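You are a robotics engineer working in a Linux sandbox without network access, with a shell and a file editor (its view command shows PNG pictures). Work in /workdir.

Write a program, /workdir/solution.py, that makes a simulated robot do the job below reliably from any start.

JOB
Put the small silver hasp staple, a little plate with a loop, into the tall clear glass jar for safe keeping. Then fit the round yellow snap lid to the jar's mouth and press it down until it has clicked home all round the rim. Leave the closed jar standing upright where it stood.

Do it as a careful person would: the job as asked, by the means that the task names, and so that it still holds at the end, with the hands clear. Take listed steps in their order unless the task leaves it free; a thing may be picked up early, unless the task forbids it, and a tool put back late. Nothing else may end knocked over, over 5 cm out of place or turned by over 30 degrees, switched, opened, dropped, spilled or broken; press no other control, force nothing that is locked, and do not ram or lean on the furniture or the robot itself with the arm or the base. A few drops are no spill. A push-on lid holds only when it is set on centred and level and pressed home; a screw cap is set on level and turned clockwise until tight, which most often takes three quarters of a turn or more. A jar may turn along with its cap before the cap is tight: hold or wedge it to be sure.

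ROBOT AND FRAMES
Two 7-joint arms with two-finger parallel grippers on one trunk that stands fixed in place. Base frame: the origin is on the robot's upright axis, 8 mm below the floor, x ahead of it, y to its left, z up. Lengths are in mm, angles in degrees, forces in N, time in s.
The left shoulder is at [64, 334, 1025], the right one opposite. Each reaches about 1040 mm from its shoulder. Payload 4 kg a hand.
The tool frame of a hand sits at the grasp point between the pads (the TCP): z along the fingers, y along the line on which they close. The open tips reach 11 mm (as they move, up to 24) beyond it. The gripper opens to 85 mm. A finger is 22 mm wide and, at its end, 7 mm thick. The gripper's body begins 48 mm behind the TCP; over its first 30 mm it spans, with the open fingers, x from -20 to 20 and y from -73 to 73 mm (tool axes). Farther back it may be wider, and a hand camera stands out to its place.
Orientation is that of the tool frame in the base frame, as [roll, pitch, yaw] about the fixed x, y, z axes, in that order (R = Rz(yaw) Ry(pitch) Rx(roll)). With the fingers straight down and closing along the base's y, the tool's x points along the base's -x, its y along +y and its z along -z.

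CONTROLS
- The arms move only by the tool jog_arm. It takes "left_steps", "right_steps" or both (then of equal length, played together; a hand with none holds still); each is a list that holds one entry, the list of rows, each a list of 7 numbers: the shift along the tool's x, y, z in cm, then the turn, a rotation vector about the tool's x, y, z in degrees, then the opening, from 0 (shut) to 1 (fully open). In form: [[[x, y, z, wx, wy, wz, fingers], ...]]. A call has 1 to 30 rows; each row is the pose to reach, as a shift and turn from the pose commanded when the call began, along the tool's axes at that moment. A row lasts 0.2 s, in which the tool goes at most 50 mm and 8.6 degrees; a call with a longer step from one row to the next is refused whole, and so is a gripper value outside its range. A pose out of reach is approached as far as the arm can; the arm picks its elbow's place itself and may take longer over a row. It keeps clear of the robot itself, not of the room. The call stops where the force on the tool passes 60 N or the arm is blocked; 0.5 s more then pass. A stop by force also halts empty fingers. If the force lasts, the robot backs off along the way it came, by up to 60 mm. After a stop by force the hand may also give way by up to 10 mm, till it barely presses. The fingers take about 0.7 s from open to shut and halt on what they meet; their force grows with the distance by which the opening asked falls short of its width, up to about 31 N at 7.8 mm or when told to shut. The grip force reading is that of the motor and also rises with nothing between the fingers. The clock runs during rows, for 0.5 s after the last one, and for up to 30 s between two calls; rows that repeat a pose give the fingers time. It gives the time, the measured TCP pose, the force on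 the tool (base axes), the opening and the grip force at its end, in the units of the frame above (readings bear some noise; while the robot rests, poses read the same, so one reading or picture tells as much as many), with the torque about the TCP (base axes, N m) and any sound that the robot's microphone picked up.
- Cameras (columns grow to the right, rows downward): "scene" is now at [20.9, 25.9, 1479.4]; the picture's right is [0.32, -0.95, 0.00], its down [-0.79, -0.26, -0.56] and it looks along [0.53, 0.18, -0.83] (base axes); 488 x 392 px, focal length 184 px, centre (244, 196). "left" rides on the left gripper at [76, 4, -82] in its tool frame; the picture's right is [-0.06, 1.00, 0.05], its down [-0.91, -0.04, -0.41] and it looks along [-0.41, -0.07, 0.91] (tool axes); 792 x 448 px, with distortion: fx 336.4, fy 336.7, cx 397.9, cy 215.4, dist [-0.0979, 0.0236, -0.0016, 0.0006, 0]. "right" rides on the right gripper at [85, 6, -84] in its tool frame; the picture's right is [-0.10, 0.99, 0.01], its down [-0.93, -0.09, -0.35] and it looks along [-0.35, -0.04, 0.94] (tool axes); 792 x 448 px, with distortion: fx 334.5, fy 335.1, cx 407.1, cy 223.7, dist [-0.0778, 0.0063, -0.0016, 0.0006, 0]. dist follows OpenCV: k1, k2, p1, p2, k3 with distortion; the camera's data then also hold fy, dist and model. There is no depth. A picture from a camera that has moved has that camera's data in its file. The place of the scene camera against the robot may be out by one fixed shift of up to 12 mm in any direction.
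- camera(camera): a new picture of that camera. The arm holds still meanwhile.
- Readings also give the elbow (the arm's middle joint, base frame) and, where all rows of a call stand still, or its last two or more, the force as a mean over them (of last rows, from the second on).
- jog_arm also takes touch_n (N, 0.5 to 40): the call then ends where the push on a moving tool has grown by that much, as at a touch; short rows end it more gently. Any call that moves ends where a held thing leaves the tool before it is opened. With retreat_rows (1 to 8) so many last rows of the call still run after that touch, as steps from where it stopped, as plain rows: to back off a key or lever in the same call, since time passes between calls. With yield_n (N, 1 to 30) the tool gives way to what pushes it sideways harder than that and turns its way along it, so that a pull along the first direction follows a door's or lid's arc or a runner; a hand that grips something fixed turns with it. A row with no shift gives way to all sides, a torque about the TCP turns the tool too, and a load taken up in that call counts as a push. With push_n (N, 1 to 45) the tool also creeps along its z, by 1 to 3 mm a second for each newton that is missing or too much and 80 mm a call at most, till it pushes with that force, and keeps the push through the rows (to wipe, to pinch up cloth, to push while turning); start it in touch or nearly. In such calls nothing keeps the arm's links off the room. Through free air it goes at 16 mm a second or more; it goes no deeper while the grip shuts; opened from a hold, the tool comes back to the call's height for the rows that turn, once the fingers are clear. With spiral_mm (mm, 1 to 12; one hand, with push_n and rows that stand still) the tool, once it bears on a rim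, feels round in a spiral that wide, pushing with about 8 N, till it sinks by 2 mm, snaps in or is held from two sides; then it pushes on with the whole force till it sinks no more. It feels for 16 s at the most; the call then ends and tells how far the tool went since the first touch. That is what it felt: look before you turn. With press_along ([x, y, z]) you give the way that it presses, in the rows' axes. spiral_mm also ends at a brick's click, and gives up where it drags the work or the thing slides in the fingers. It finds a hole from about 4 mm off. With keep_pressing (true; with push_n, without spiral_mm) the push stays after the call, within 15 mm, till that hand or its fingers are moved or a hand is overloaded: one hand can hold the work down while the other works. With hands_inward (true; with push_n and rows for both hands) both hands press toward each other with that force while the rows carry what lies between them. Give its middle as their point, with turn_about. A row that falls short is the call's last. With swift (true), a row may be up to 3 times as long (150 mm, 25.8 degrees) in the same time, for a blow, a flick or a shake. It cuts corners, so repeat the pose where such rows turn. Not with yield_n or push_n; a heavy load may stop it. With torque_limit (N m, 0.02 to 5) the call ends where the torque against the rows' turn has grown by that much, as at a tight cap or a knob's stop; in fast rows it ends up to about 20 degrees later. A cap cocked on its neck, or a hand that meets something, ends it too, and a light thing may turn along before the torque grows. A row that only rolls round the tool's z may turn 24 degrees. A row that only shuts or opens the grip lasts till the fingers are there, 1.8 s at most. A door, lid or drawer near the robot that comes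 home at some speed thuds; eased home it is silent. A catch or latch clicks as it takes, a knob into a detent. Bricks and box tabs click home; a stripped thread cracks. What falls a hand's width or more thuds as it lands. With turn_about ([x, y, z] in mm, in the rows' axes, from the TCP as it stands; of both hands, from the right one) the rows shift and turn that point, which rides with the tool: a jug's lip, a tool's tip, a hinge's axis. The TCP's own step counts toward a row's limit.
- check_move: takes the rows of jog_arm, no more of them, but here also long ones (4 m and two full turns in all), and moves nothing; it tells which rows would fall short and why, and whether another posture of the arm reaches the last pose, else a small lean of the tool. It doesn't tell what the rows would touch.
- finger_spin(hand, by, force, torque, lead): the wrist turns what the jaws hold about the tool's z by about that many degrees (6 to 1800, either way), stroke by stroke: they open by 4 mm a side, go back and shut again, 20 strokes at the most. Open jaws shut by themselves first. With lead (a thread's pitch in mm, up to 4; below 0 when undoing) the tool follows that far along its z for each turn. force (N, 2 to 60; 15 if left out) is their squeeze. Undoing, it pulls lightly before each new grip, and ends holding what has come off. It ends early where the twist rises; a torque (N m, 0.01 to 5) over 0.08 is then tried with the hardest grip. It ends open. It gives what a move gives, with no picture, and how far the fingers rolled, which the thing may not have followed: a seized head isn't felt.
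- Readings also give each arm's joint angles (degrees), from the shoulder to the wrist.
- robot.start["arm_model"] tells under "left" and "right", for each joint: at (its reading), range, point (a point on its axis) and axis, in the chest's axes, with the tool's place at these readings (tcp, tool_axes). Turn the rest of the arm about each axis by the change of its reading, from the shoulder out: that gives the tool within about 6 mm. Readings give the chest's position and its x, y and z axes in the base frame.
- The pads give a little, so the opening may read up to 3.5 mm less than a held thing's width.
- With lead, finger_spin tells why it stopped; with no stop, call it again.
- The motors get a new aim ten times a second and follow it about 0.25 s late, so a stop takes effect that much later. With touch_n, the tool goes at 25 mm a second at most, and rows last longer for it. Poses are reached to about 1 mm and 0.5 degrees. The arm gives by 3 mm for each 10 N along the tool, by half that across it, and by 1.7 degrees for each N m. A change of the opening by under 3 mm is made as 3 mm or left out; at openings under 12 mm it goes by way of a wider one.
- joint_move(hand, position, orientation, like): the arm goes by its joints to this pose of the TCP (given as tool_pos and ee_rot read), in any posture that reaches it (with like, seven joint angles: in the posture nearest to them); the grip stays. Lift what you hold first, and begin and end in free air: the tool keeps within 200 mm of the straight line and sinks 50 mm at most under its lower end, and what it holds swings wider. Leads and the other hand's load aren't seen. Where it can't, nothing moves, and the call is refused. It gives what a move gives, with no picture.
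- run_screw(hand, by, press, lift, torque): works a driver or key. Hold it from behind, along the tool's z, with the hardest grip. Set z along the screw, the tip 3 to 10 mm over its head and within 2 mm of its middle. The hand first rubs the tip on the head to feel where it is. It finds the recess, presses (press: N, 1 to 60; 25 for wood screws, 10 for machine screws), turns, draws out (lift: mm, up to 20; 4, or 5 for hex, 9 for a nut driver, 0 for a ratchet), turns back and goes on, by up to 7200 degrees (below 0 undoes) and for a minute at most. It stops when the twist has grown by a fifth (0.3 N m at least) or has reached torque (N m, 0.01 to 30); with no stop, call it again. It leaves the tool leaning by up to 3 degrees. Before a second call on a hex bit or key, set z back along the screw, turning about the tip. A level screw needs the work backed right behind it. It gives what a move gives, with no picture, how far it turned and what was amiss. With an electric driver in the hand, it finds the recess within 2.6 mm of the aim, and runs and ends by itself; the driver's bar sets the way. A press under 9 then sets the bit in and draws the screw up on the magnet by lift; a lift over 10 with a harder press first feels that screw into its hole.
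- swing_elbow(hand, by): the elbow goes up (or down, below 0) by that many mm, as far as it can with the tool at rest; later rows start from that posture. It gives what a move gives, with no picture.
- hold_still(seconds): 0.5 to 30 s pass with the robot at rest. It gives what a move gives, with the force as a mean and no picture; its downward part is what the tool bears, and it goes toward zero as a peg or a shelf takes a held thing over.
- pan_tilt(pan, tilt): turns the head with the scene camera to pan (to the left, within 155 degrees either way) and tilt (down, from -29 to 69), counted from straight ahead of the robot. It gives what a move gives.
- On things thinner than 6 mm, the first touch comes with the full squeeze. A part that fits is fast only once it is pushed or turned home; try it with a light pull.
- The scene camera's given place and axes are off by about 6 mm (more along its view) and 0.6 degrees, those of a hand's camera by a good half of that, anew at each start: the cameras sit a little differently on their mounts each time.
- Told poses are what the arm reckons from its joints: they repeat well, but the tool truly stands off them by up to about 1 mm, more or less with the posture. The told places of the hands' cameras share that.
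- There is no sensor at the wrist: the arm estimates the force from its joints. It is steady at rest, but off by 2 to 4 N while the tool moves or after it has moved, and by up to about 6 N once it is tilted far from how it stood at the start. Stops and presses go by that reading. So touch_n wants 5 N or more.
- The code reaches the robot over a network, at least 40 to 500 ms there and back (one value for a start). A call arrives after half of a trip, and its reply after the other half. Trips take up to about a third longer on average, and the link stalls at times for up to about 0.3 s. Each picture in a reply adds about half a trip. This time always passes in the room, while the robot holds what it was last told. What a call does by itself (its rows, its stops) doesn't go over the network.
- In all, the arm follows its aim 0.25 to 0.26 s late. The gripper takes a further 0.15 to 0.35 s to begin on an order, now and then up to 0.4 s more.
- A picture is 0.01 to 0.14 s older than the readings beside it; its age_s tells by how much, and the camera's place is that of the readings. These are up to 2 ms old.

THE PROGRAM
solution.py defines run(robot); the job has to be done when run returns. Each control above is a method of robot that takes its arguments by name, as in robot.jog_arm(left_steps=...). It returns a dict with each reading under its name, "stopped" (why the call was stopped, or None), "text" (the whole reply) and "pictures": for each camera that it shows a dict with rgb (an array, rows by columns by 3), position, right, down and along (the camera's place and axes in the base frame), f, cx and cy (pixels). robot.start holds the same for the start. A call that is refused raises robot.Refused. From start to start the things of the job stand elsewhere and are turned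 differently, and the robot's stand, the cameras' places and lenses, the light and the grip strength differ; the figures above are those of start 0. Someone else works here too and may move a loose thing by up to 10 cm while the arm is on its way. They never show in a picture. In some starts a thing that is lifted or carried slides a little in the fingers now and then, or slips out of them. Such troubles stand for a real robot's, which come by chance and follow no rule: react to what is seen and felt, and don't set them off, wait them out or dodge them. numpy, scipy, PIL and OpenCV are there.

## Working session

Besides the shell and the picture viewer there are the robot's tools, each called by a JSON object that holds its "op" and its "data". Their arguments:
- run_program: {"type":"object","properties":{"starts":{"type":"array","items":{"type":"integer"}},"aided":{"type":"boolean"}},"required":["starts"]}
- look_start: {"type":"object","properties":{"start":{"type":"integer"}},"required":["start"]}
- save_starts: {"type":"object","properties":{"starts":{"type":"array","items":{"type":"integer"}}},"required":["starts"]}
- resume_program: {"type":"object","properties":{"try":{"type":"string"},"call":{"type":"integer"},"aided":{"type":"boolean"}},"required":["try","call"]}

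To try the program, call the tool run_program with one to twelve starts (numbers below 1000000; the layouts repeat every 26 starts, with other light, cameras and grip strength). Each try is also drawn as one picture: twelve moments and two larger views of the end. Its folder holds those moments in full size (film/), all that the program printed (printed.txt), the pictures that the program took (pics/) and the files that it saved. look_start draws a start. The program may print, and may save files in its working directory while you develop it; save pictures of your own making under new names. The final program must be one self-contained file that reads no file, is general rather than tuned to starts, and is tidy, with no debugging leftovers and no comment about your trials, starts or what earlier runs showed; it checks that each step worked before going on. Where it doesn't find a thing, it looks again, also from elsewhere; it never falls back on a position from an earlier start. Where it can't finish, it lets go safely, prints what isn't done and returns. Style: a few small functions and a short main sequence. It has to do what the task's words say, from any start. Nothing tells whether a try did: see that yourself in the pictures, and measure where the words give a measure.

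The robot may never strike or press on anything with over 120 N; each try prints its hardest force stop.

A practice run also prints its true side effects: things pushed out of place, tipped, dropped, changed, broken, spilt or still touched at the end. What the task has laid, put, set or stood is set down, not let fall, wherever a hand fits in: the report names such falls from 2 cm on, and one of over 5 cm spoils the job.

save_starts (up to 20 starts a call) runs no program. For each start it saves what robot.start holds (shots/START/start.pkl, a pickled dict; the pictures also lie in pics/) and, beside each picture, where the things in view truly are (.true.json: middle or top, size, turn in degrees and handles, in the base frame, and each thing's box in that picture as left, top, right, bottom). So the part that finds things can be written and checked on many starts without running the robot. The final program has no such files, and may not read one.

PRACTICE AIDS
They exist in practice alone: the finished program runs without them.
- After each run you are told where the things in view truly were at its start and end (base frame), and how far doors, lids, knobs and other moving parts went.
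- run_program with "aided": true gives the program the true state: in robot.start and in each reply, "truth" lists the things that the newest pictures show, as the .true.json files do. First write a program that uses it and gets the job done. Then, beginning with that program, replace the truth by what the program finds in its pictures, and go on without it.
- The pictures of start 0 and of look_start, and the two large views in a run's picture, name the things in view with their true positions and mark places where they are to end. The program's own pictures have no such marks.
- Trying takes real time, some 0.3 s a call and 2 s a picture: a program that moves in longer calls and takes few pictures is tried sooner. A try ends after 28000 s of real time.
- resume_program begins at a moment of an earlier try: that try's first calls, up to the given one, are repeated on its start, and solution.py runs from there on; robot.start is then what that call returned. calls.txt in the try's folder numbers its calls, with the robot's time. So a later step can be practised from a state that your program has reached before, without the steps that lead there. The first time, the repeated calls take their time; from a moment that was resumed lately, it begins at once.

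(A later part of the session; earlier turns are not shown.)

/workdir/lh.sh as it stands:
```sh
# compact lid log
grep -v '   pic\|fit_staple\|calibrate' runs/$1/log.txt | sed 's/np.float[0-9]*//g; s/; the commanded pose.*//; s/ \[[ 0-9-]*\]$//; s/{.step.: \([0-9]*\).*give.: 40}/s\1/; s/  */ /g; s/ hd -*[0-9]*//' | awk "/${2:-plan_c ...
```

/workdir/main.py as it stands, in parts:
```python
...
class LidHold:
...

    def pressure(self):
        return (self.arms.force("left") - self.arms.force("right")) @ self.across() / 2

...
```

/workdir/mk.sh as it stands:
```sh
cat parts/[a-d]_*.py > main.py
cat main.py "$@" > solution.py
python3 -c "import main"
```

{"op": "run_program", "data": {"starts": [54,56,58,61,71,74,1003,2018,3060,4102,5013,6017]}}

```text
start 54: the program ran to its end; ended at 300 s after 111 calls; force stops 0; side effects: none; picture: runs/041_start54/film.png
truly, at the start (base frame, mm): hasp staple middle [720.0, 370.0, 791.0], turned -52.0 degrees; glass storage jar middle [796.0, 110.0, 863.0], turned -179.0 degrees
truly, at the end (base frame, mm): hasp staple middle [810.0, 106.0, 796.0], turned -106.0 degrees; glass storage jar middle [796.0, 109.0, 863.0], turned -178.0 degrees; steel backing bar middle [828.0, 618.0, 795.0], turned -84.0 degrees; hinge leaf middle [846.0, -598.0, 790.0], turned to 0.0 degrees (shut 0.0, open -180.0); hinge leaf middle [835.0, -609.0, 786.0], turned to -58.8 degrees (shut 0.0, open -180.0); black hinge middle [876.0, -571.0, 788.0], turned -145.0 degrees; hinge leaf middle [889.0, -575.0, 792.0], turned to -86.8 degrees (shut 0.0, open -180.0); black hinge middle [885.0, -568.0, 782.0], turned -145.0 degrees; hinge leaf middle [921.0, -553.0, 788.0], turned to 0.0 degrees (shut 0.0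, open -180.0); black hinge middle [923.0, -553.0, 786.0], turned -105.0 degrees; black hinge middle [936.0, -537.0, 784.0], turned -140.0 degrees; hinge leaf middle [938.0, -539.0, 782.0], turned to 0.0 degrees (shut 0.0, open -180.0); lid middle [796.0, 109.0, 948.0], turned -81.0 degrees; hinge leaf middle [949.0, -551.0, 787.0], turned to -18.1 degrees (shut 0.0, open -180.0); black hinge middle [950.0, -552.0, 782.0], turned -142.0 degrees; sheet offcut middle [965.0, -521.0, 786.0], turned -92.0 degrees
truly, parts that move: hinge leaf turns from 0 (shut) to -180 (open) degrees: 0 at the start, 0 to 0 on the way, 0 at the end; hinge leaf turns from 0 (shut) to -180 (open) degrees: 0 at the start, 0 to 0 on the way, 0 at the end; hinge leaf turns from 0 (shut) to -180 (open) degrees: -58.8 at the start, -58.8 to -58.8 on the way, -58.8 at the end; hinge leaf turns from 0 (shut) to -180 (open) degrees: -14.1 at the start, -14.1 to -14.1 on the way, -14.1 at the end; hinge leaf turns from 0 (shut) to -180 (open) degrees: -86.8 at the start, -86.8 to -86.8 on the way, -86.8 at the end; hinge leaf turns from 0 (shut) to -180 (open) degrees: 0 at the start, 0 to 0 on the way, 0 at the end; hinge leaf turns from 0 (shut) to -180 (open) degrees: 0 at the start, 0 to 0 on the way, 0 at the end; hinge leaf turns from 0 (shut) to -180 (open) degrees: 0 at the start, 0 to 0 on the way, 0 at the end
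stow_staple: the staple is not seen where it was sought
Done: the staple is in the jar and the lid has snapped home.

start 56: the program ran to its end; ended at 303 s after 114 calls; force stops 0; side effects: none; picture: runs/041_start56/film.png
truly, at the start (base frame, mm): hasp staple middle [673.0, 41.0, 788.0], turned 179.0 degrees; glass storage jar middle [744.0, -39.0, 860.0], turned 0.0 degrees
truly, at the end (base frame, mm): hasp staple middle [739.0, -36.0, 793.0], turned -118.0 degrees; glass storage jar middle [744.0, -39.0, 860.0], turned 0.0 degrees; small tin middle [730.0, 666.0, 808.0], turned -97.0 degrees; steel backing bar middle [906.0, 428.0, 791.0], turned -97.0 degrees; sheet offcut middle [783.0, -713.0, 783.0], turned -105.0 degrees; rivet middle [954.0, -493.0, 780.0], turned -91.0 degrees; spare bolt guide middle [927.0, -606.0, 782.0], turned -22.0 degrees; front bolt guide middle [949.0, -640.0, 826.0], slid to 41.4 (shut 29.0, open 85.0); spare bolt guide middle [956.0, -564.0, 783.0], turned -2.0 degrees; rivet snap middle [881.0, -702.0, 792.0], turned 142.0 degrees; ball-pein hammer middle [918.0, -538.0, 790.0], turned 32.0 degrees; spare bolt guide middle [974.0, -630.0, 815.0], turned -19.0 degrees; lid middle [744.0, -39.0, 945.0], turned -95.0 degrees; rivet middle [998.0, -532.0, 780.0], turned 51.0 degrees; sliding bolt middle [977.0, -686.0, 831.0], turned 162.0 degrees
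truly, parts that move: front bolt guide slides from 29 (shut) to 85 (open) mm: 41.4 at the start, 41.4 to 41.4 on the way, 41.4 at the end; left drawer slides from 0 (shut) to 330 (open) mm: 0 at the start, 0 to 0 on the way, 0 at the end; kitchen scale tare button slides from 0 (shut) to 2 (open) mm: -0 at the start, -0 to -0 on the way, -0 at the end; hinge leaf turns from 0 (shut) to -180 (open) degrees: 0 at the start, 0 to 0 on the way, 0 at the end; hinge leaf turns from 0 (shut) to -180 (open) degrees: 0 at the start, 0 to 0 on the way, 0 at the end; hinge leaf turns from 0 (shut) to -180 (open) degrees: -87.2 at the start, -87.2 to -87.2 on the way, -87.2 at the end; hinge leaf turns from 0 (shut) to -180 (open) degrees: 0 at the start, 0 to 0 on the way, 0 at the end
stow_staple: the staple is not seen where it was sought
Done: the staple is in the jar and the lid has snapped home.

start 58: the program ran to its end; ended at 209 s after 89 calls; force stops 0; side effects: none; picture: runs/041_start58/film.png
truly, at the start (base frame, mm): hasp staple middle [715.0, 16.0, 797.0], turned 72.0 degrees; glass storage jar middle [680.0, 170.0, 868.0], turned 99.0 degrees
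truly, at the end (base frame, mm): hasp staple middle [681.0, 173.0, 802.0], turned 76.0 degrees; glass storage jar middle [681.0, 170.0, 868.0], turned 99.0 degrees; lid middle [681.0, 170.0, 953.0], turned -55.0 degrees; old punched disc middle [790.0, 318.0, 787.0], turned -36.0 degrees; steel backing bar middle [843.0, 598.0, 799.0], turned -87.0 degrees; old punched disc middle [868.0, 373.0, 787.0], turned -54.0 degrees; punched disc middle [880.0, 373.0, 787.0], turned 162.0 degrees; hinge leaf middle [839.0, -623.0, 790.0], turned to 0.0 degrees (shut 0.0, open -180.0); black hinge middle [840.0, -621.0, 787.0], turned -41.0 degrees; sheet offcut middle [913.0, -547.0, 792.0], turned -95.0 degrees; hinge leaf middle [927.0, -560.0, 790.0], turned to 0.0 degrees (shut 0.0, open -180.0); black hinge middle [929.0, -561.0, 787.0], turned -127.0 degrees; small tin middle [630.0, 803.0, 816.0], turned -87.0 degrees; rivet snap middle [1009.0, -520.0, 801.0], turned 151.0 degrees
truly, parts that move: hinge leaf turns from 0 (shut) to -180 (open) degrees: 0 at the start, 0 to 0 on the way, 0 at the end; hinge leaf turns from 0 (shut) to -180 (open) degrees: 0 at the start, 0 to 0 on the way, 0 at the end; hinge leaf turns from 0 (shut) to -180 (open) degrees: -86.7 at the start, -86.7 to -86.7 on the way, -86.7 at the end; hinge leaf turns from 0 (shut) to -180 (open) degrees: -14.5 at the start, -14.5 to -14.5 on the way, -14.5 at the end; hinge leaf turns from 0 (shut) to -180 (open) degrees: 0 at the start, 0 to 0 on the way, 0 at the end; hinge leaf turns from 0 (shut) to -180 (open) degrees: -58.8 at the start, -58.8 to -58.8 on the way, -58.8 at the end; hinge leaf turns from 0 (shut) to -180 (open) degrees: 0 at the start, 0 to 0 on the way, 0 at the end; hinge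 leaf turns from 0 (shut) to -180 (open) degrees: 0 at the start, 0 to 0 on the way, 0 at the end
Done: the staple is in the jar and the lid has snapped home.

start 61: the program ran to its end; ended at 614 s after 211 calls; force stops 0; side effects: jar/cap was dropped, not set down; picture: runs/041_start61/film.png
truly, at the start (base frame, mm): hasp staple middle [747.0, 303.0, 795.0], turned 11.0 degrees; glass storage jar middle [777.0, 157.0, 866.0], turned -143.0 degrees
truly, at the end (base frame, mm): hasp staple middle [781.0, 153.0, 800.0], turned -103.0 degrees; glass storage jar middle [772.0, 155.0, 866.0], turned -142.0 degrees; steel backing bar middle [866.0, 575.0, 797.0], turned -86.0 degrees; lid middle [772.0, 155.0, 951.0], turned -148.0 degrees; punched disc middle [845.0, 267.0, 784.0], turned -49.0 degrees; old punched disc middle [861.0, 278.0, 784.0], turned -90.0 degrees; small tin middle [648.0, 774.0, 814.0], turned -86.0 degrees; old punched disc middle [861.0, 254.0, 784.0], turned -24.0 degrees; hinge leaf middle [946.0, -598.0, 790.0], turned to -18.6 degrees (shut 0.0, open -180.0); sheet offcut middle [963.0, -568.0, 789.0], turned -94.0 degrees; black hinge middle [952.0, -622.0, 793.0], turned -111.0 degrees; hinge leaf middle [954.0, -622.0, 791.0], turned to 0.0 degrees (shut 0.0, open -180.0); black hinge middle [962.0, -619.0, 791.0], turned -1.0 degrees; hinge leaf middle [978.0, -580.0, 787.0], turned to 0.0 degrees (shut 0.0, open -180.0); hinge leaf middle [962.0, -616.0, 789.0], turned to 0.0 degrees (shut 0.0, open -180.0); hinge leaf middle [959.0, -640.0, 799.0], turned to -0.0 degrees (shut 0.0, open -180.0)
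truly, parts that move: hinge leaf turns from 0 (shut) to -180 (open) degrees: 0 at the start, 0 to 0 on the way, 0 at the end; hinge leaf turns from 0 (shut) to -180 (open) degrees: 0 at the start, 0 to 0 on the way, 0 at the end; hinge leaf turns from 0 (shut) to -180 (open) degrees: -14.5 at the start, -14.5 to -14.5 on the way, -14.5 at the end; hinge leaf turns from 0 (shut) to -180 (open) degrees: -86.8 at the start, -86.8 to -86.8 on the way, -86.8 at the end; hinge leaf turns from 0 (shut) to -180 (open) degrees: 0 at the start, 0 to 0 on the way, 0 at the end; hinge leaf turns from 0 (shut) to -180 (open) degrees: 0 at the start, 0 to 0 on the way, 0 at the end; hinge leaf turns from 0 (shut) to -180 (open) degrees: -18.6 at the start, -18.6 to -18.6 on the way, -18.6 at the end; hinge leaf turns from 0 (shut) to -180 (open) degrees: 0 at the start, 0 to 0 on the way, 0 at the end
stow_staple: the staple is not seen where it was sought
stow_staple: the staple was not heard to land
close_jar: the lid is not between the hands
close_jar: the lid is not between the hands
Done: the staple is in the jar and the lid has snapped home.

start 71: the program ran to its end; ended at 673 s after 263 calls; force stops 0; side effects: none; picture: runs/041_start71/film.png
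truly, at the start (base frame, mm): hasp staple middle [601.0, 294.0, 798.0], turned 124.0 degrees; glass storage jar middle [798.0, 238.0, 869.0], turned -177.0 degrees
truly, at the end (base frame, mm): hasp staple middle [807.0, 235.0, 803.0], turned -95.0 degrees; glass storage jar middle [799.0, 236.0, 869.0], turned -175.0 degrees; lid middle [799.0, 236.0, 954.0], turned -73.0 degrees; old punched disc middle [769.0, 343.0, 788.0], turned -17.0 degrees; punched disc middle [761.0, 337.0, 788.0], turned 37.0 degrees; steel backing bar middle [818.0, 598.0, 800.0], turned -87.0 degrees; old punched disc middle [829.0, 357.0, 788.0], turned -71.0 degrees; old punched disc middle [820.0, 345.0, 788.0], turned -86.0 degrees; old punched disc middle [802.0, 322.0, 788.0], turned -22.0 degrees; punched disc middle [842.0, 362.0, 788.0], turned -11.0 degrees; old punched disc middle [849.0, 352.0, 788.0], turned -71.0 degrees; old punched disc middle [845.0, 342.0, 788.0], turned -72.0 degrees; old punched disc middle [839.0, 333.0, 788.0], turned -84.0 degrees; old punched disc middle [847.0, 331.0, 788.0], turned -7.0 degrees; old punched disc middle [840.0, 321.0, 788.0], turned -54.0 degrees; sheet offcut middle [882.0, -548.0, 792.0], turned -95.0 degrees
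truly, parts that move: hinge leaf turns from 0 (shut) to -180 (open) degrees: 0 at the start, 0 to 0 on the way, 0 at the end; hinge leaf turns from 0 (shut) to -180 (open) degrees: -87.1 at the start, -87.1 to -87.1 on the way, -87.1 at the end; hinge leaf turns from 0 (shut) to -180 (open) degrees: 0 at the start, 0 to 0 on the way, 0 at the end; hinge leaf turns from 0 (shut) to -180 (open) degrees: 0 at the start, 0 to 0 on the way, 0 at the end; hinge leaf turns from 0 (shut) to -180 (open) degrees: 0 at the start, 0 to 0 on the way, 0 at the end; hinge leaf turns from 0 (shut) to -180 (open) degrees: 0 at the start, 0 to 0 on the way, 0 at the end; front bolt guide slides from 29 (shut) to 85 (open) mm: 41.4 at the start, 29 to 41.4 on the way, 29 at the end; left drawer slides from 0 (shut) to 330 (open) mm: 0 at the start, 0 to 0 on the way, 0 at the end
stow_staple: the staple is not seen where it was sought
close_jar: the lid is not between the hands
close_jar: the lid is not between the hands
close_jar: a hand fell short of its goal
close_jar: the lid is not between the hands
close_jar: the lid did not snap
Done: the staple is in the jar and the lid has snapped home.

start 74: the program ran to its end; ended at 220 s after 92 calls; force stops 0; side effects: none; picture: runs/041_start74/film.png
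truly, at the start (base frame, mm): hasp staple middle [695.0, 269.0, 792.0], turned -79.0 degrees; glass storage jar middle [845.0, 18.0, 863.0], turned -140.0 degrees
truly, at the end (base frame, mm): hasp staple middle [868.0, 10.0, 797.0], turned -112.0 degrees; glass storage jar middle [843.0, 18.0, 863.0], turned -141.0 degrees; small tin middle [699.0, 682.0, 811.0], turned -92.0 degrees; steel backing bar middle [895.0, 461.0, 795.0], turned -92.0 degrees; sheet offcut middle [874.0, -686.0, 787.0], turned -100.0 degrees; rivet middle [1025.0, -452.0, 783.0], turned -85.0 degrees; spare bolt guide middle [1009.0, -567.0, 786.0], turned 163.0 degrees
truly, parts that move: left drawer slides from 0 (shut) to 330 (open) mm: 0 at the start, 0 to 0 on the way, 0 at the end
Done: the staple is in the jar and the lid has snapped home.

start 1003: the program ran to its end; ended at 714 s after 279 calls; force stops 0; side effects: none; picture: runs/041_start1003/film.png
truly, at the start (base frame, mm): hasp staple middle [834.0, 14.0, 795.0], turned 70.0 degrees; glass storage jar middle [775.0, 97.0, 866.0], turned 85.0 degrees
truly, at the end (base frame, mm): hasp staple middle [787.0, 100.0, 800.0], turned -42.0 degrees; glass storage jar middle [787.0, 104.0, 866.0], turned 103.0 degrees; small tin middle [781.0, 670.0, 814.0], turned -97.0 degrees; steel backing bar middle [956.0, 432.0, 798.0], turned -97.0 degrees; black hinge middle [734.0, -737.0, 791.0], turned -159.0 degrees; lid middle [788.0, 97.0, 957.0], turned -93.0 degrees; sheet offcut middle [832.0, -708.0, 789.0], turned -105.0 degrees; old punched disc middle [847.0, 207.0, 785.0], turned -65.0 degrees; punched disc middle [839.0, 189.0, 785.0], turned 31.0 degrees; old punched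 disc middle [870.0, 210.0, 785.0], turned -28.0 degrees; rivet middle [1003.0, -488.0, 786.0], turned -90.0 degrees; spare bolt guide middle [976.0, -602.0, 789.0], turned -22.0 degrees; rivet snap middle [931.0, -698.0, 799.0], turned 142.0 degrees; spare bolt guide middle [1006.0, -560.0, 789.0], turned -2.0 degrees; old punched disc middle [855.0, 171.0, 785.0], turned -56.0 degrees
truly, parts that move: front bolt guide slides from 29 (shut) to 85 (open) mm: 29.2 at the start, 29.2 to 29.2 on the way, 29.2 at the end; rear bolt guide slides from -85 (shut) to -21 (open) mm: -72.1 at the start, -72.1 to -72.1 on the way, -72.1 at the end; left drawer slides from 0 (shut) to 330 (open) mm: 0 at the start, 0 to 0 on the way, 0 at the end
stow_staple: the staple is not seen where it was sought
close_jar: the lid is not between the hands
close_jar: the lid is not between the hands
close_jar: the lid is not between the hands
close_jar: the lid is not between the hands
close_jar: the lid is not between the hands
close_jar: the lid is not between the hands
close_jar: the lid is not between the hands
close_jar: the lid is not between the hands
Not done: the staple is in the jar, but the lid is not pressed home.

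start 2018: the program ran to its end; ended at 333 s after 117 calls; force stops 0; side effects: none; picture: runs/041_start2018/film.png
truly, at the start (base frame, mm): hasp staple middle [744.0, 329.0, 791.0], turned -129.0 degrees; glass storage jar middle [778.0, 100.0, 863.0], turned -119.0 degrees
truly, at the end (base frame, mm): hasp staple middle [789.0, 96.0, 796.0], turned -106.0 degrees; glass storage jar middle [776.0, 99.0, 863.0], turned -117.0 degrees; steel backing bar middle [814.0, 591.0, 794.0], turned -84.0 degrees; sheet offcut middle [940.0, -550.0, 786.0], turned -92.0 degrees; lid middle [776.0, 99.0, 948.0], turned -86.0 degrees; hinge leaf middle [954.0, -562.0, 784.0], turned to 0.0 degrees (shut 0.0, open -180.0); hinge leaf middle [957.0, -582.0, 793.0], turned to 0.0 degrees (shut 0.0, open -180.0); small tin middle [591.0, 785.0, 811.0], turned -84.0 degrees; black hinge middle [956.0, -563.0, 782.0], turned -124.0 degrees; hinge leaf middle [975.0, -595.0, 790.0], turned to -41.3 degrees (shut 0.0, open -180.0); black hinge middle [975.0, -595.0, 782.0], turned -150.0 degrees; black hinge middle [979.0, -627.0, 786.0], turned -114.0 degrees
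truly, parts that move: hinge leaf turns from 0 (shut) to -180 (open) degrees: 0 at the start, 0 to 0 on the way, 0 at the end; hinge leaf turns from 0 (shut) to -180 (open) degrees: 0 at the start, 0 to 0 on the way, 0 at the end; hinge leaf turns from 0 (shut) to -180 (open) degrees: 0 at the start, 0 to 0 on the way, 0 at the end; hinge leaf turns from 0 (shut) to -180 (open) degrees: -86.9 at the start, -86.9 to -86.9 on the way, -86.9 at the end; hinge leaf turns from 0 (shut) to -180 (open) degrees: -58.3 at the start, -58.3 to -58.3 on the way, -58.3 at the end; hinge leaf turns from 0 (shut) to -180 (open) degrees: 0 at the start, 0 to 0 on the way, 0 at the end; hinge leaf turns from 0 (shut) to -180 (open) degrees: -17.6 at the start, -17.6 to -17.6 on the way, -17.6 at the end; hinge leaf turns from 0 (shut) to -180 (open) degrees: 0 at the start, 0 to 0 on the way, 0 at the end
stow_staple: the fingers came up without the staple
Done: the staple is in the jar and the lid has snapped home.

start 3060: the program ran to its end; ended at 210 s after 89 calls; force stops 0; side effects: none; picture: runs/041_start3060/film.png
truly, at the start (base frame, mm): hasp staple middle [751.0, 5.0, 796.0], turned -73.0 degrees; glass storage jar middle [752.0, -78.0, 868.0], turned -136.0 degrees
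truly, at the end (base frame, mm): hasp staple middle [762.0, -102.0, 801.0], turned -10.0 degrees; glass storage jar middle [752.0, -79.0, 868.0], turned -137.0 degrees; small tin middle [711.0, 706.0, 816.0], turned -93.0 degrees; steel backing bar middle [901.0, 479.0, 800.0], turned -93.0 degrees; sheet offcut middle [845.0, -667.0, 791.0], turned -101.0 degrees; lid middle [752.0, -79.0, 953.0], turned -51.0 degrees; rivet snap middle [943.0, -651.0, 800.0], turned 145.0 degrees; spare bolt guide middle [982.0, -552.0, 790.0], turned -18.0 degrees; front bolt guide middle [1007.0, -585.0, 834.0], slid to 41.4 (shut 29.0, open 85.0); rivet middle [1003.0, -437.0, 788.0], turned -86.0 degrees; spare bolt guide middle [1010.0, -509.0, 791.0], turned 2.0 degrees; front bolt guide middle [1010.0, -594.0, 819.0], slid to 29.0 (shut 29.0, open 85.0)
truly, parts that move: hinge leaf turns from 0 (shut) to -180 (open) degrees: 0 at the start, 0 to 0 on the way, 0 at the end; hinge leaf turns from 0 (shut) to -180 (open) degrees: 0 at the start, 0 to 0 on the way, 0 at the end; hinge leaf turns from 0 (shut) to -180 (open) degrees: -86.7 at the start, -86.7 to -86.7 on the way, -86.7 at the end; hinge leaf turns from 0 (shut) to -180 (open) degrees: 0 at the start, 0 to 0 on the way, 0 at the end; hinge leaf turns from 0 (shut) to -180 (open) degrees: 0 at the start, 0 to 0 on the way, 0 at the end; hinge leaf turns from 0 (shut) to -180 (open) degrees: 0 at the start, 0 to 0 on the way, 0 at the end; front bolt guide slides from 29 (shut) to 85 (open) mm: 41.4 at the start, 29 to 41.4 on the way, 29 at the end; left drawer slides from 0 (shut) to 330 (open) mm: 0 at the start, 0 to 0 on the way, 0 at the end
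Done: the staple is in the jar and the lid has snapped home.

start 4102: the program ran to its end; ended at 513 s after 187 calls; force stops 0; side effects: none; picture: runs/041_start4102/film.png
truly, at the start (base frame, mm): hasp staple middle [650.0, 44.0, 783.0], turned 41.0 degrees; glass storage jar middle [749.0, -152.0, 854.0], turned -99.0 degrees; lid middle [628.0, -311.0, 785.0], turned -94.0 degrees; punched disc middle [787.0, 177.0, 773.0], turned -79.0 degrees
truly, at the end (base frame, mm): hasp staple middle [771.0, -154.0, 788.0], turned 56.0 degrees; glass storage jar middle [748.0, -139.0, 854.0], turned -98.0 degrees; lid middle [643.0, 518.0, 785.0], turned -83.0 degrees; steel backing bar middle [858.0, 448.0, 785.0], turned -94.0 degrees; small tin middle [671.0, 678.0, 802.0], turned -94.0 degrees; old punched disc middle [822.0, 312.0, 773.0], turned 124.0 degrees; old punched disc middle [837.0, 316.0, 773.0], turned -89.0 degrees; punched disc middle [829.0, 304.0, 773.0], turned -6.0 degrees; punched disc middle [819.0, 295.0, 773.0], turned -56.0 degrees; punched disc middle [848.0, 318.0, 773.0], turned -65.0 degrees; old punched disc middle [811.0, 282.0, 773.0], turned -25.0 degrees; old punched disc middle [829.0, 289.0, 773.0], turned -48.0 degrees; punched disc middle [848.0, 302.0, 773.0], turned -83.0 degrees; punched disc middle [857.0, 310.0, 773.0], turned -63.0 degrees; old punched disc middle [766.0, 244.0, 773.0], turned -16.0 degrees; old punched disc middle [818.0, 273.0, 773.0], turned -53.0 degrees
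truly, parts that move: front bolt guide slides from 29 (shut) to 85 (open) mm: 41.4 at the start, 29 to 41.4 on the way, 41.4 at the end; hinge leaf turns from 0 (shut) to -180 (open) degrees: 0 at the start, 0 to 0 on the way, 0 at the end; hinge leaf turns from 0 (shut) to -180 (open) degrees: -19.6 at the start, -19.6 to -19.6 on the way, -19.6 at the end; rear bolt guide slides from -85 (shut) to -21 (open) mm: -72.1 at the start, -72.1 to -72.1 on the way, -72.1 at the end; hinge leaf turns from 0 (shut) to -180 (open) degrees: 0 at the start, 0 to 0 on the way, 0 at the end; hinge leaf turns from 0 (shut) to -180 (open) degrees: 0 at the start, 0 to 0 on the way, 0 at the end; kitchen scale tare button slides from 0 (shut) to 2 (open) mm: -0 at the start, -0 to -0 on the way, -0 at the end; hinge leaf turns from 0 (shut) to -180 (open) degrees: -86.8 at the start, -86.8 to -86.8 on the way, -86.8 at the end
close_jar: the lid does not lie in the jar's mouth
close_jar: the lid is not seen where it was sought
close_jar: the lid is not seen where it was sought
close_jar: the lid is not seen where it was sought
close_jar: the lid is not seen where it was sought
close_jar: the lid is not seen where it was sought
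close_jar: the lid is not seen where it was sought
close_jar: the lid is not seen where it was sought
Not done: the staple is in the jar, but the lid is not pressed home.

start 5013: the program ran to its end; ended at 240 s after 90 calls; force stops 0; side effects: none; picture: runs/041_start5013/film.png
truly, at the start (base frame, mm): hasp staple middle [688.0, 129.0, 790.0], turned 109.0 degrees; glass storage jar middle [769.0, -27.0, 861.0], turned 78.0 degrees; lid middle [678.0, -239.0, 791.0], turned -94.0 degrees
truly, at the end (base frame, mm): hasp staple middle [788.0, -36.0, 795.0], turned 63.0 degrees; glass storage jar middle [769.0, -27.0, 861.0], turned 78.0 degrees; small tin middle [710.0, 702.0, 809.0], turned -94.0 degrees; steel backing bar middle [896.0, 472.0, 792.0], turned -94.0 degrees; sheet offcut middle [821.0, -673.0, 784.0], turned -102.0 degrees; spare bolt guide middle [961.0, -560.0, 784.0], turned 161.0 degrees; front bolt guide middle [985.0, -594.0, 827.0], slid to 41.4 (shut 29.0, open 85.0); rivet middle [983.0, -446.0, 781.0], turned -89.0 degrees; rivet snap middle [920.0, -659.0, 794.0], turned 144.0 degrees; spare bolt guide middle [989.0, -518.0, 784.0], turned 1.0 degrees; front bolt guide middle [988.0, -603.0, 812.0], slid to 29.0 (shut 29.0, open 85.0); spare bolt guide middle [1009.0, -582.0, 816.0], turned -16.0 degrees; sliding bolt middle [1015.0, -639.0, 833.0], turned 164.0 degrees; lid middle [769.0, -27.0, 946.0], turned -92.0 degrees
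truly, parts that move: hinge leaf turns from 0 (shut) to -180 (open) degrees: 0 at the start, 0 to 0 on the way, 0 at the end; hinge leaf turns from 0 (shut) to -180 (open) degrees: 0 at the start, 0 to 0 on the way, 0 at the end; front bolt guide slides from 29 (shut) to 85 (open) mm: 41.4 at the start, 29 to 41.4 on the way, 29 at the end; hinge leaf turns from 0 (shut) to -180 (open) degrees: -14 at the start, -14 to -14 on the way, -14 at the end
Done: the staple is in the jar and the lid has snapped home.

start 6017: the program ran to its end; ended at 363 s after 125 calls; force stops 0; side effects: none; picture: runs/041_start6017/film.png
truly, at the start (base frame, mm): hasp staple middle [712.0, 135.0, 786.0], turned -56.0 degrees; glass storage jar middle [591.0, -30.0, 857.0], turned -179.0 degrees
truly, at the end (base frame, mm): hasp staple middle [585.0, -25.0, 791.0], turned -125.0 degrees; glass storage jar middle [592.0, -31.0, 857.0], turned -179.0 degrees; steel backing bar middle [829.0, 557.0, 788.0], turned -90.0 degrees; sheet offcut middle [850.0, -590.0, 780.0], turned -98.0 degrees; small tin middle [624.0, 770.0, 805.0], turned -90.0 degrees; rivet snap middle [948.0, -568.0, 790.0], turned 149.0 degrees; front bolt guide middle [1007.0, -497.0, 823.0], slid to 41.4 (shut 29.0, open 85.0); spare bolt guide middle [1007.0, -557.0, 836.0], turned -69.0 degrees; spare bolt guide middle [981.0, -466.0, 780.0], turned -15.0 degrees; front bolt guide middle [1011.0, -507.0, 808.0], slid to 29.0 (shut 29.0, open 85.0); spare bolt guide middle [1005.0, -421.0, 780.0], turned 6.0 degrees; spare bolt guide middle [1031.0, -484.0, 812.0], turned -11.0 degrees; rivet middle [993.0, -350.0, 777.0], turned -83.0 degrees; sliding bolt middle [1041.0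, -540.0, 829.0], turned 169.0 degrees; lid middle [592.0, -31.0, 942.0], turned -37.0 degrees
truly, parts that move: hinge leaf turns from 0 (shut) to -180 (open) degrees: -86.7 at the start, -86.7 to -86.7 on the way, -86.7 at the end; hinge leaf turns from 0 (shut) to -180 (open) degrees: 0 at the start, 0 to 0 on the way, 0 at the end; hinge leaf turns from 0 (shut) to -180 (open) degrees: 0 at the start, 0 to 0 on the way, 0 at the end; hinge leaf turns from 0 (shut) to -180 (open) degrees: -14.2 at the start, -14.2 to -14.2 on the way, -14.2 at the end; left drawer slides from 0 (shut) to 330 (open) mm: 0 at the start, 0 to 0 on the way, 0 at the end; front bolt guide slides from 29 (shut) to 85 (open) mm: 41.4 at the start, 29 to 41.4 on the way, 29 at the end; hinge leaf turns from 0 (shut) to -180 (open) degrees: 0 at the start, 0 to 0 on the way, 0 at the end; hinge leaf turns from 0 (shut) to -180 (open) degrees: -18.4 at the start, -18.4 to -18.4 on the way, -18.4 at the end
stow_staple: the staple was not heard to land
Done: the staple is in the jar and the lid has snapped home.
```

```bash
cd /workdir && sh mk.sh parts/z_dev.py
```

```text
(no output)
```

{"op": "run_program", "data": {"starts": [61,71,1003,4102], "aided": true}}

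```text
start 61: the program ran to its end; ended at 359 s after 137 calls; force stops 0; side effects: none; picture: runs/042_start61/film.png
truly, at the start (base frame, mm): hasp staple middle [747.0, 303.0, 795.0], turned 11.0 degrees; glass storage jar middle [777.0, 157.0, 866.0], turned -143.0 degrees
truly, at the end (base frame, mm): hasp staple middle [784.0, 152.0, 800.0], turned 76.0 degrees; glass storage jar middle [774.0, 153.0, 866.0], turned -142.0 degrees; steel backing bar middle [866.0, 575.0, 797.0], turned -86.0 degrees; lid middle [774.0, 153.0, 951.0], turned 156.0 degrees; punched disc middle [845.0, 267.0, 784.0], turned -49.0 degrees; old punched disc middle [861.0, 278.0, 784.0], turned -90.0 degrees; small tin middle [648.0, 774.0, 814.0], turned -86.0 degrees; old punched disc middle [861.0, 254.0, 784.0], turned -24.0 degrees; hinge leaf middle [946.0, -598.0, 790.0], turned to -18.6 degrees (shut 0.0, open -180.0); sheet offcut middle [963.0, -568.0, 789.0], turned -94.0 degrees; black hinge middle [952.0, -622.0, 793.0], turned -111.0 degrees; black hinge middle [962.0, -619.0, 791.0], turned -1.0 degrees; hinge leaf middle [978.0, -580.0, 787.0], turned to 0.0 degrees (shut 0.0, open -180.0); hinge leaf middle [962.0, -616.0, 789.0], turned to 0.0 degrees (shut 0.0, open -180.0); hinge leaf middle [959.0, -640.0, 799.0], turned to -0.0 degrees (shut 0.0, open -180.0); hinge leaf middle [981.0, -603.0, 799.0], turned to 0.0 degrees (shut 0.0, open -180.0)
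truly, parts that move: hinge leaf turns from 0 (shut) to -180 (open) degrees: 0 at the start, 0 to 0 on the way, 0 at the end; hinge leaf turns from 0 (shut) to -180 (open) degrees: 0 at the start, 0 to 0 on the way, 0 at the end; hinge leaf turns from 0 (shut) to -180 (open) degrees: -14.5 at the start, -14.5 to -14.5 on the way, -14.5 at the end; hinge leaf turns from 0 (shut) to -180 (open) degrees: -86.8 at the start, -86.8 to -86.8 on the way, -86.8 at the end; hinge leaf turns from 0 (shut) to -180 (open) degrees: -18.6 at the start, -18.6 to -18.6 on the way, -18.6 at the end; hinge leaf turns from 0 (shut) to -180 (open) degrees: 0 at the start, 0 to 0 on the way, 0 at the end; hinge leaf turns from 0 (shut) to -180 (open) degrees: 0 at the start, 0 to 0 on the way, 0 at the end; hinge leaf turns from 0 (shut) to -180 (open) degrees: -0 at the start, -0 to -0 on the way, -0 at the end
stow_staple: the staple was not heard to land
close_jar: the lid is not between the hands
Done: the staple is in the jar and the lid has snapped home.

start 71: the program ran to its end; ended at 578 s after 206 calls; force stops 0; side effects: none; picture: runs/042_start71/film.png
truly, at the start (base frame, mm): hasp staple middle [601.0, 294.0, 798.0], turned 124.0 degrees; glass storage jar middle [798.0, 238.0, 869.0], turned -177.0 degrees
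truly, at the end (base frame, mm): hasp staple middle [805.0, 238.0, 803.0], turned 83.0 degrees; glass storage jar middle [798.0, 239.0, 869.0], turned -176.0 degrees; lid middle [798.0, 239.0, 954.0], turned -73.0 degrees; old punched disc middle [769.0, 343.0, 788.0], turned -17.0 degrees; punched disc middle [761.0, 337.0, 788.0], turned 37.0 degrees; steel backing bar middle [818.0, 598.0, 800.0], turned -87.0 degrees; old punched disc middle [829.0, 357.0, 788.0], turned -71.0 degrees; old punched disc middle [820.0, 345.0, 788.0], turned -86.0 degrees; old punched disc middle [802.0, 322.0, 788.0], turned -22.0 degrees; punched disc middle [842.0, 362.0, 788.0], turned -11.0 degrees; old punched disc middle [849.0, 352.0, 788.0], turned -71.0 degrees; old punched disc middle [845.0, 342.0, 788.0], turned -72.0 degrees; old punched disc middle [839.0, 333.0, 788.0], turned -84.0 degrees; old punched disc middle [847.0, 331.0, 788.0], turned -7.0 degrees; old punched disc middle [840.0, 321.0, 788.0], turned -54.0 degrees; sheet offcut middle [882.0, -548.0, 792.0], turned -95.0 degrees
truly, parts that move: hinge leaf turns from 0 (shut) to -180 (open) degrees: 0 at the start, 0 to 0 on the way, 0 at the end; hinge leaf turns from 0 (shut) to -180 (open) degrees: -87.1 at the start, -87.1 to -87.1 on the way, -87.1 at the end; hinge leaf turns from 0 (shut) to -180 (open) degrees: 0 at the start, 0 to 0 on the way, 0 at the end; hinge leaf turns from 0 (shut) to -180 (open) degrees: 0 at the start, 0 to 0 on the way, 0 at the end; hinge leaf turns from 0 (shut) to -180 (open) degrees: 0 at the start, 0 to 0 on the way, 0 at the end; hinge leaf turns from 0 (shut) to -180 (open) degrees: 0 at the start, 0 to 0 on the way, 0 at the end; front bolt guide slides from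 29 (shut) to 85 (open) mm: 41.4 at the start, 29 to 41.4 on the way, 29 at the end; left drawer slides from 0 (shut) to 330 (open) mm: 0 at the start, 0 to 0 on the way, 0 at the end
stow_staple: the staple is not seen where it was sought
stow_staple: the fingers came up without the staple
close_jar: the lid is not between the hands
close_jar: the lid is not between the hands
close_jar: the lid is not between the hands
Done: the staple is in the jar and the lid has snapped home.

start 1003: the program ran to its end; ended at 285 s after 116 calls; force stops 0; side effects: none; picture: runs/042_start1003/film.png
truly, at the start (base frame, mm): hasp staple middle [834.0, 14.0, 795.0], turned 70.0 degrees; glass storage jar middle [775.0, 97.0, 866.0], turned 85.0 degrees
truly, at the end (base frame, mm): hasp staple middle [793.0, 102.0, 800.0], turned 118.0 degrees; glass storage jar middle [775.0, 94.0, 866.0], turned 82.0 degrees; small tin middle [781.0, 670.0, 814.0], turned -97.0 degrees; steel backing bar middle [956.0, 432.0, 798.0], turned -97.0 degrees; black hinge middle [734.0, -737.0, 791.0], turned -159.0 degrees; lid middle [775.0, 94.0, 951.0], turned -101.0 degrees; sheet offcut middle [832.0, -708.0, 789.0], turned -105.0 degrees; punched disc middle [839.0, 189.0, 785.0], turned 31.0 degrees; rivet middle [1003.0, -488.0, 786.0], turned -90.0 degrees; spare bolt guide middle [976.0, -602.0, 789.0], turned -22.0 degrees; spare bolt guide middle [1006.0, -560.0, 789.0], turned -2.0 degrees; rivet snap middle [931.0, -698.0, 799.0], turned 142.0 degrees; old punched disc middle [855.0, 171.0, 785.0], turned -56.0 degrees
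truly, parts that move: front bolt guide slides from 29 (shut) to 85 (open) mm: 29.2 at the start, 29.2 to 29.2 on the way, 29.2 at the end; rear bolt guide slides from -85 (shut) to -21 (open) mm: -72.1 at the start, -72.1 to -72.1 on the way, -72.1 at the end; left drawer slides from 0 (shut) to 330 (open) mm: 0 at the start, 0 to 0 on the way, 0 at the end
stow_staple: the fingers came up without the staple
Done: the staple is in the jar and the lid has snapped home.

start 4102: the program ran to its end; ended at 461 s after 172 calls; force stops 0; side effects: none; picture: runs/042_start4102/film.png
truly, at the start (base frame, mm): hasp staple middle [650.0, 44.0, 783.0], turned 41.0 degrees; glass storage jar middle [749.0, -152.0, 854.0], turned -99.0 degrees; lid middle [628.0, -311.0, 785.0], turned -94.0 degrees; punched disc middle [787.0, 177.0, 773.0], turned -79.0 degrees
truly, at the end (base frame, mm): hasp staple middle [770.0, -167.0, 788.0], turned 54.0 degrees; glass storage jar middle [750.0, -152.0, 854.0], turned -100.0 degrees; lid middle [750.0, -152.0, 939.0], turned -96.0 degrees; steel backing bar middle [858.0, 448.0, 785.0], turned -94.0 degrees; small tin middle [671.0, 678.0, 802.0], turned -94.0 degrees; sheet offcut middle [786.0, -696.0, 778.0], turned -102.0 degrees; rivet middle [948.0, -469.0, 774.0], turned -88.0 degrees; spare bolt guide middle [926.0, -584.0, 777.0], turned 161.0 degrees; front bolt guide middle [951.0, -617.0, 820.0], slid to 41.4 (shut 29.0, open 85.0); spare bolt guide middle [954.0, -541.0, 777.0], turned 1.0 degrees; rivet snap middle [885.0, -682.0, 787.0], turned 144.0 degrees; spare bolt guide middle [975.0, -605.0, 809.0], turned -16.0 degrees; ball-pein hammer middle [915.0, -516.0, 785.0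], turned 35.0 degrees; sliding bolt middle [981.0, -662.0, 826.0], turned 164.0 degrees; rivet middle [994.0, -506.0, 774.0], turned 53.0 degrees; rivet middle [998.0, -544.0, 774.0], turned -7.0 degrees
truly, parts that move: front bolt guide slides from 29 (shut) to 85 (open) mm: 41.4 at the start, 29 to 41.4 on the way, 41.4 at the end; hinge leaf turns from 0 (shut) to -180 (open) degrees: 0 at the start, 0 to 0 on the way, 0 at the end; hinge leaf turns from 0 (shut) to -180 (open) degrees: -19.6 at the start, -19.6 to -19.6 on the way, -19.6 at the end; hinge leaf turns from 0 (shut) to -180 (open) degrees: 0 at the start, 0 to 0 on the way, 0 at the end; rear bolt guide slides from -85 (shut) to -21 (open) mm: -72.1 at the start, -72.1 to -72.1 on the way, -72.1 at the end; hinge leaf turns from 0 (shut) to -180 (open) degrees: 0 at the start, 0 to 0 on the way, 0 at the end
stow_staple: the fingers came up without the staple
stow_staple: the fingers came up without the staple
stow_staple: the fingers came up without the staple
Done: the staple is in the jar and the lid has snapped home.
```

```bash
cd /workdir && for s in 61 71; do echo == $s; sh lh.sh 042_start$s 'take' 200 | grep 'move/\|TRUTH lid\|plan_carry lid' | sed 's/move\///; s/.lid_over_jar//; s/ idle.*trim/ tr/; s/squeeze/sq/; s/pressure/p/' | cut -c1-235 | head -34; done
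```

```text
== 61
222.7 take (80, 4) True  | err [ 2.2 4.7 -0.1] F [-1.3, 8.0, 0.8] op 80.7 | err [ 1.5 -5.8 -0.1] F [0.3, -4.8, -0.7] op 81.2 felt [ 758.16 -161.77 783.25] sq 12.4 p 6.6 tr 0.1
224.2 take (80, 4) True  | err [ 3.4 8.2 -0.3] F [-1.0, 11.6, 0.5] op 81.2 | err [ 2.4 -10.1 -0. ] F [0.3, -8.4, -0.8] op 81.6 felt [ 759.29 -162.07 783.3 ] sq 14.7 p 10.2 tr 0.2
225.5 take (76, 4) True  | err [ 5.3 10.9 -0.1] F [-2.0, 15.1, 2.4] op 79.6 | err [ 4.2 -14.5 0.7] F [1.7, -12.2, 1.1] op 80.1 felt [ 761.45 -163.03 783.36] sq 14.7 p 13.8 tr 0.4
227.8 take (76, 4) True  | err [ 5.4 11.9 -1.1] F [-1.5, 16.8, 0.9] op 79.2 | err [ 3.9 -15.3 -0.5] F [-0.4, -13.2, -1.9] op 78.3 felt [ 761.62 -162.3 801.92] sq 14.7 p 15.2 tr 0.2
231.2 carry (None, 15) True  | err [ 5.6 12.5 0.4] F [-1.5, 16.6, -0.1] op 80.1 | err [ 3.4 -14.9 -2. ] F [1.5, -14.3, -0.5] op 77.2 felt [ 761.65 -160.87 971.89] sq 13.7 p 15.6 tr -1.0
234.5 carry (None, 15) True  | err [ 5. 12.5 0.7] F [2.0, 15.2, 1.5] op 80.1 | err [ 3.8 -13. -2.9] F [-3.1, -13.0, -1.0] op 77.2 felt [771.81 -1.24 971.62] sq 13.7 p 14.4 tr -1.9
236.5 carry (None, 15) False stopped in row 6 (left hand): the held thing left the tool | err [ -5.6 -82.3 0.6] F [-0.2, 1.5, 0.7] op 75.9 | err [ -5.3 -82.2 -0.4] F [-0.6, 0.8, -0.1] op 75.2
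 TRUTH lid [725.0, -14.0, 796.0] 0 177.0
 plan_carry/set_lid_on (array([-57, 96]), array([-78, 75]))
308.8 take (80, 4) True  | err [0.2 3.8 0.1] F [-3.4, 8.1, 1.0] op 80.7 | err [ 3.5 -7. -0.3] F [1.4, -4.4, -1.3] op 81.2 felt [726.81 -17.21 783. ] sq 12.4 p 6.6 tr -0.1
310.3 take (80, 4) True  | err [ 0.9 6.9 -0. ] F [-5.6, 12.0, 2.0] op 81.2 | err [ 6.6 -11.1 0.3] F [3.9, -8.7, -1.8] op 81.6 felt [728.94 -17.6 783.33] sq 14.1 p 11.3 tr 0.1
311.6 take (76, 4) True  | err [ 1.4 8.7 -0.3] F [-7.0, 14.2, 3.9] op 80.3 | err [ 8.8 -14.1 0.6] F [6.7, -11.2, -0.3] op 80.1 felt [730.72 -17.71 783.08] sq 14.1 p 14.2 tr 0.3
313.9 take (76, 4) True  | err [ 1.4 8.5 -2.3] F [-3.4, 13.0, -0.3] op 85.6 | err [ 6. -11.4 0.6] F [4.1, -10.1, -1.7] op 78.8 felt [727.38 -13.39 802.65] sq 15.2 p 12.1 tr 0.4
317.4 carry (None, 15) True  | err [ 1.5 9.2 -2.9] F [-6.3, 14.4, -0.4] op 84.7 | err [ 7.6 -13.7 0.1] F [5.9, -12.4, 0.1] op 78.8 felt [728.59 -14.72 971.89] sq 15.2 p 14.6 tr 0.6
319.8 carry (None, 15) True  | err [ 3.2 11.5 -1.3] F [-0.7, 16.3, -1.0] op 84.5 | err [ 5. -12.4 -0.1] F [1.5, -12.5, -0.1] op 78.8 felt [754.68 72.86 972.61] sq 15.2 p 14.3 tr 0.1
322.8 carry (None, 15) True  | err [ 5. 13.5 -0.6] F [4.1, 15.7, 0.4] op 84.5 | err [ 3.6 -10.9 -1.6] F [-2.8, -12.1, -2.4] op 78.3 felt [781.74 160.74 972.1 ] sq 15.2 p 13.9 tr -0.9
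324.9 lower/set_lid_on (None, 5) True  | err [ 5. 13.4 0.2] F [3.8, 14.4, 2.5] op 84.5 | err [ 3.5 -11.2 -2.5] F [-3.1, -11.8, -2.0] op 78.3 felt [781.72 160.52 952.56] sq 15.2 p 13.1 tr -1.9
326.4 lower/set_lid_on (None, 5) True  | err [ 4.9 13.6 0.9] F [3.9, 15.2, 2.8] op 84.5 | err [ 3.3 -10.8 -3.5] F [-2.6, -13.1, -3.3] op 78.3 felt [777.04 156.64 953.26] sq 15.2 p 14.2 tr -2.7
327.7 lower/set_lid_on (None, 5) True  | err [ 4.6 13.5 1.6] F [3.8, 14.7, 3.1] op 84.5 | err [ 3. -10.9 -4.4] F [-2.6, -12.6, -3.3] op 78.1 felt [776.89 156.21 953.28] sq 15.2 p 13.7 tr -3.6
331.1 lower/set_lid_on (None, 2) True  | err [ 5.6 13.7 8.6] F [3.4, 15.2, 8.7] op 84.5 | err [ 3.9 -10.9 1.7] F [-5.3, -13.3, 2.7] op 78.3 felt [777.9 156.27 938.02] sq 15.2 p 14.3 tr -4.2
 TRUTH lid [778.0, 156.0, 952.0] 0 159.0
 TRUTH lid [775.0, 153.0, 952.0] 0 156.0
 TRUTH lid [774.0, 153.0, 951.0] 0 156.0
== 71
339.2 take (80, 4) True  | err [ 3.7 6.3 -0.2] F [1.2, 6.5, -0.6] op 80.9 | err [ 1.7 -5.9 -0.3] F [-2.4, -5.5, -0.3] op 80.9 felt [ 688.81 -132.84 786.4 ] sq 12.6 p 6.3 tr -0.0
340.6 take (80, 4) True  | err [ 5.7 9.9 -0.4] F [0.2, 10.9, 0.3] op 81.3 | err [ 2.5 -10.2 -0.4] F [-2.8, -9.9, 0.1] op 80.9 felt [ 690.52 -133.09 786.33] sq 14.7 p 10.6 tr -0.1
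342.3 take (76, 4) True  | err [ 7.1 12.7 -0.2] F [1.1, 14.7, 1.4] op 81.3 | err [ 2.9 -12.7 0.2] F [-2.2, -13.7, 0.5] op 79.6 felt [ 691.51 -132.44 786.58] sq 14.7 p 14.4 tr -0.1
344.5 take (76, 4) True  | err [ 7.1 13. -1.9] F [4.2, 14.0, -2.8] op 81.3 | err [ 2.9 -12.4 -1.1] F [-3.0, -14.0, -1.0] op 79.6 felt [ 691.5 -132.1 805.05] sq 14.7 p 14.5 tr 0.0
347.9 carry (None, 15) True  | err [ 6.9 12.8 -1.7] F [5.0, 14.7, 0.0] op 81.3 | err [ 2.5 -12.8 -1. ] F [-2.9, -14.1, -1.4] op 79.6 felt [ 691.25 -132.43 975.15] sq 14.7 p 14.9 tr 0.1
351.5 carry (None, 15) True  | err [ 6.4 14.6 -0.9] F [5.4, 12.4, -2.4] op 81.3 | err [ 2.8 -11.1 -1.1] F [-6.1, -14.4, 0.6] op 79.2 felt [746.72 55.29 975.49] sq 14.7 p 14.1 tr -0.2
356.0 carry (None, 15) False stopped in row 15 (left hand): the held thing left the tool | err [ 6.5 19.2 2.3] F [0.9, 0.4, 0.1] op 74.8 | err [ 2.4 -9.8 -4.7] F [-2.2, 0.3, -0.9] op 85.3 felt [802.49 239.56 975.26] sq 20.0 p 0.4 
357.4 carry (None, 15) True  | err [ 2.4 10.4 2. ] F [4.7, 10.8, 2.4] op 75.1 | err [ 4.5 -7.5 1.7] F [-0.8, -9.3, 1.6] op 76.8
 TRUTH lid [808.0, 237.0, 961.0] 26 -85.0
 plan_carry/set_lid_on (array([-75, 57]), array([-75, 57]))
422.5 take (80, 4) True  | err [1.1 4.5 0.2] F [2.7, 4.0, 0.9] op 80.9 | err [ 1.7 -3.5 -0.4] F [-1.8, -5.5, -2.0] op 79.9 felt [803.18 238.24 960.59] sq 13.1 p 5.4 tr -0.3
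423.9 take (80, 4) True  | err [2. 7.9 1.2] F [3.0, 6.1, 1.2] op 80.9 | err [ 3.6 -6.4 -1.1] F [-1.7, -8.2, -1.1] op 80.2 felt [803.75 237.84 960.75] sq 16.8 p 7.8 tr -1.0
425.2 take (76, 4) True  | err [ 3.7 12.7 2.9] F [3.4, 13.0, 0.0] op 76.5 | err [ 5.4 -9.8 -1.7] F [-1.3, -10.9, -0.1] op 77.2
 TRUTH lid [806.0, 238.0, 961.0] 25 -78.0
 plan_carry/set_lid_on (array([-75, 57]), array([-75, 57]))
492.1 take (80, 4) True  | err [ 1.1 4.3 -0. ] F [1.6, 3.1, -2.3] op 80.2 | err [ 1.6 -3.7 0.1] F [-2.8, -4.7, 1.0] op 80.2 felt [801.29 238.99 959.16] sq 13.6 p 4.6 tr 0.0
493.6 take (80, 4) True  | err [2.5 8.7 0.4] F [2.0, 8.0, -0.6] op 80.9 | err [ 3.9 -6.8 0.1] F [-2.7, -8.6, 1.0] op 80.2 felt [802.55 239.3 959.47] sq 16.6 p 9.0 tr -0.2
494.8 take (76, 4) True  | err [ 3.4 13.4 1.5] F [2.2, 13.4, 1.2] op 76.8 | err [ 5.9 -9.8 0.7] F [-3.0, -11.9, 0.6] op 77.2
 TRUTH lid [805.0, 239.0, 961.0] 24 -75.0
 TRUTH lid [798.0, 239.0, 954.0] 0 -73.0
```

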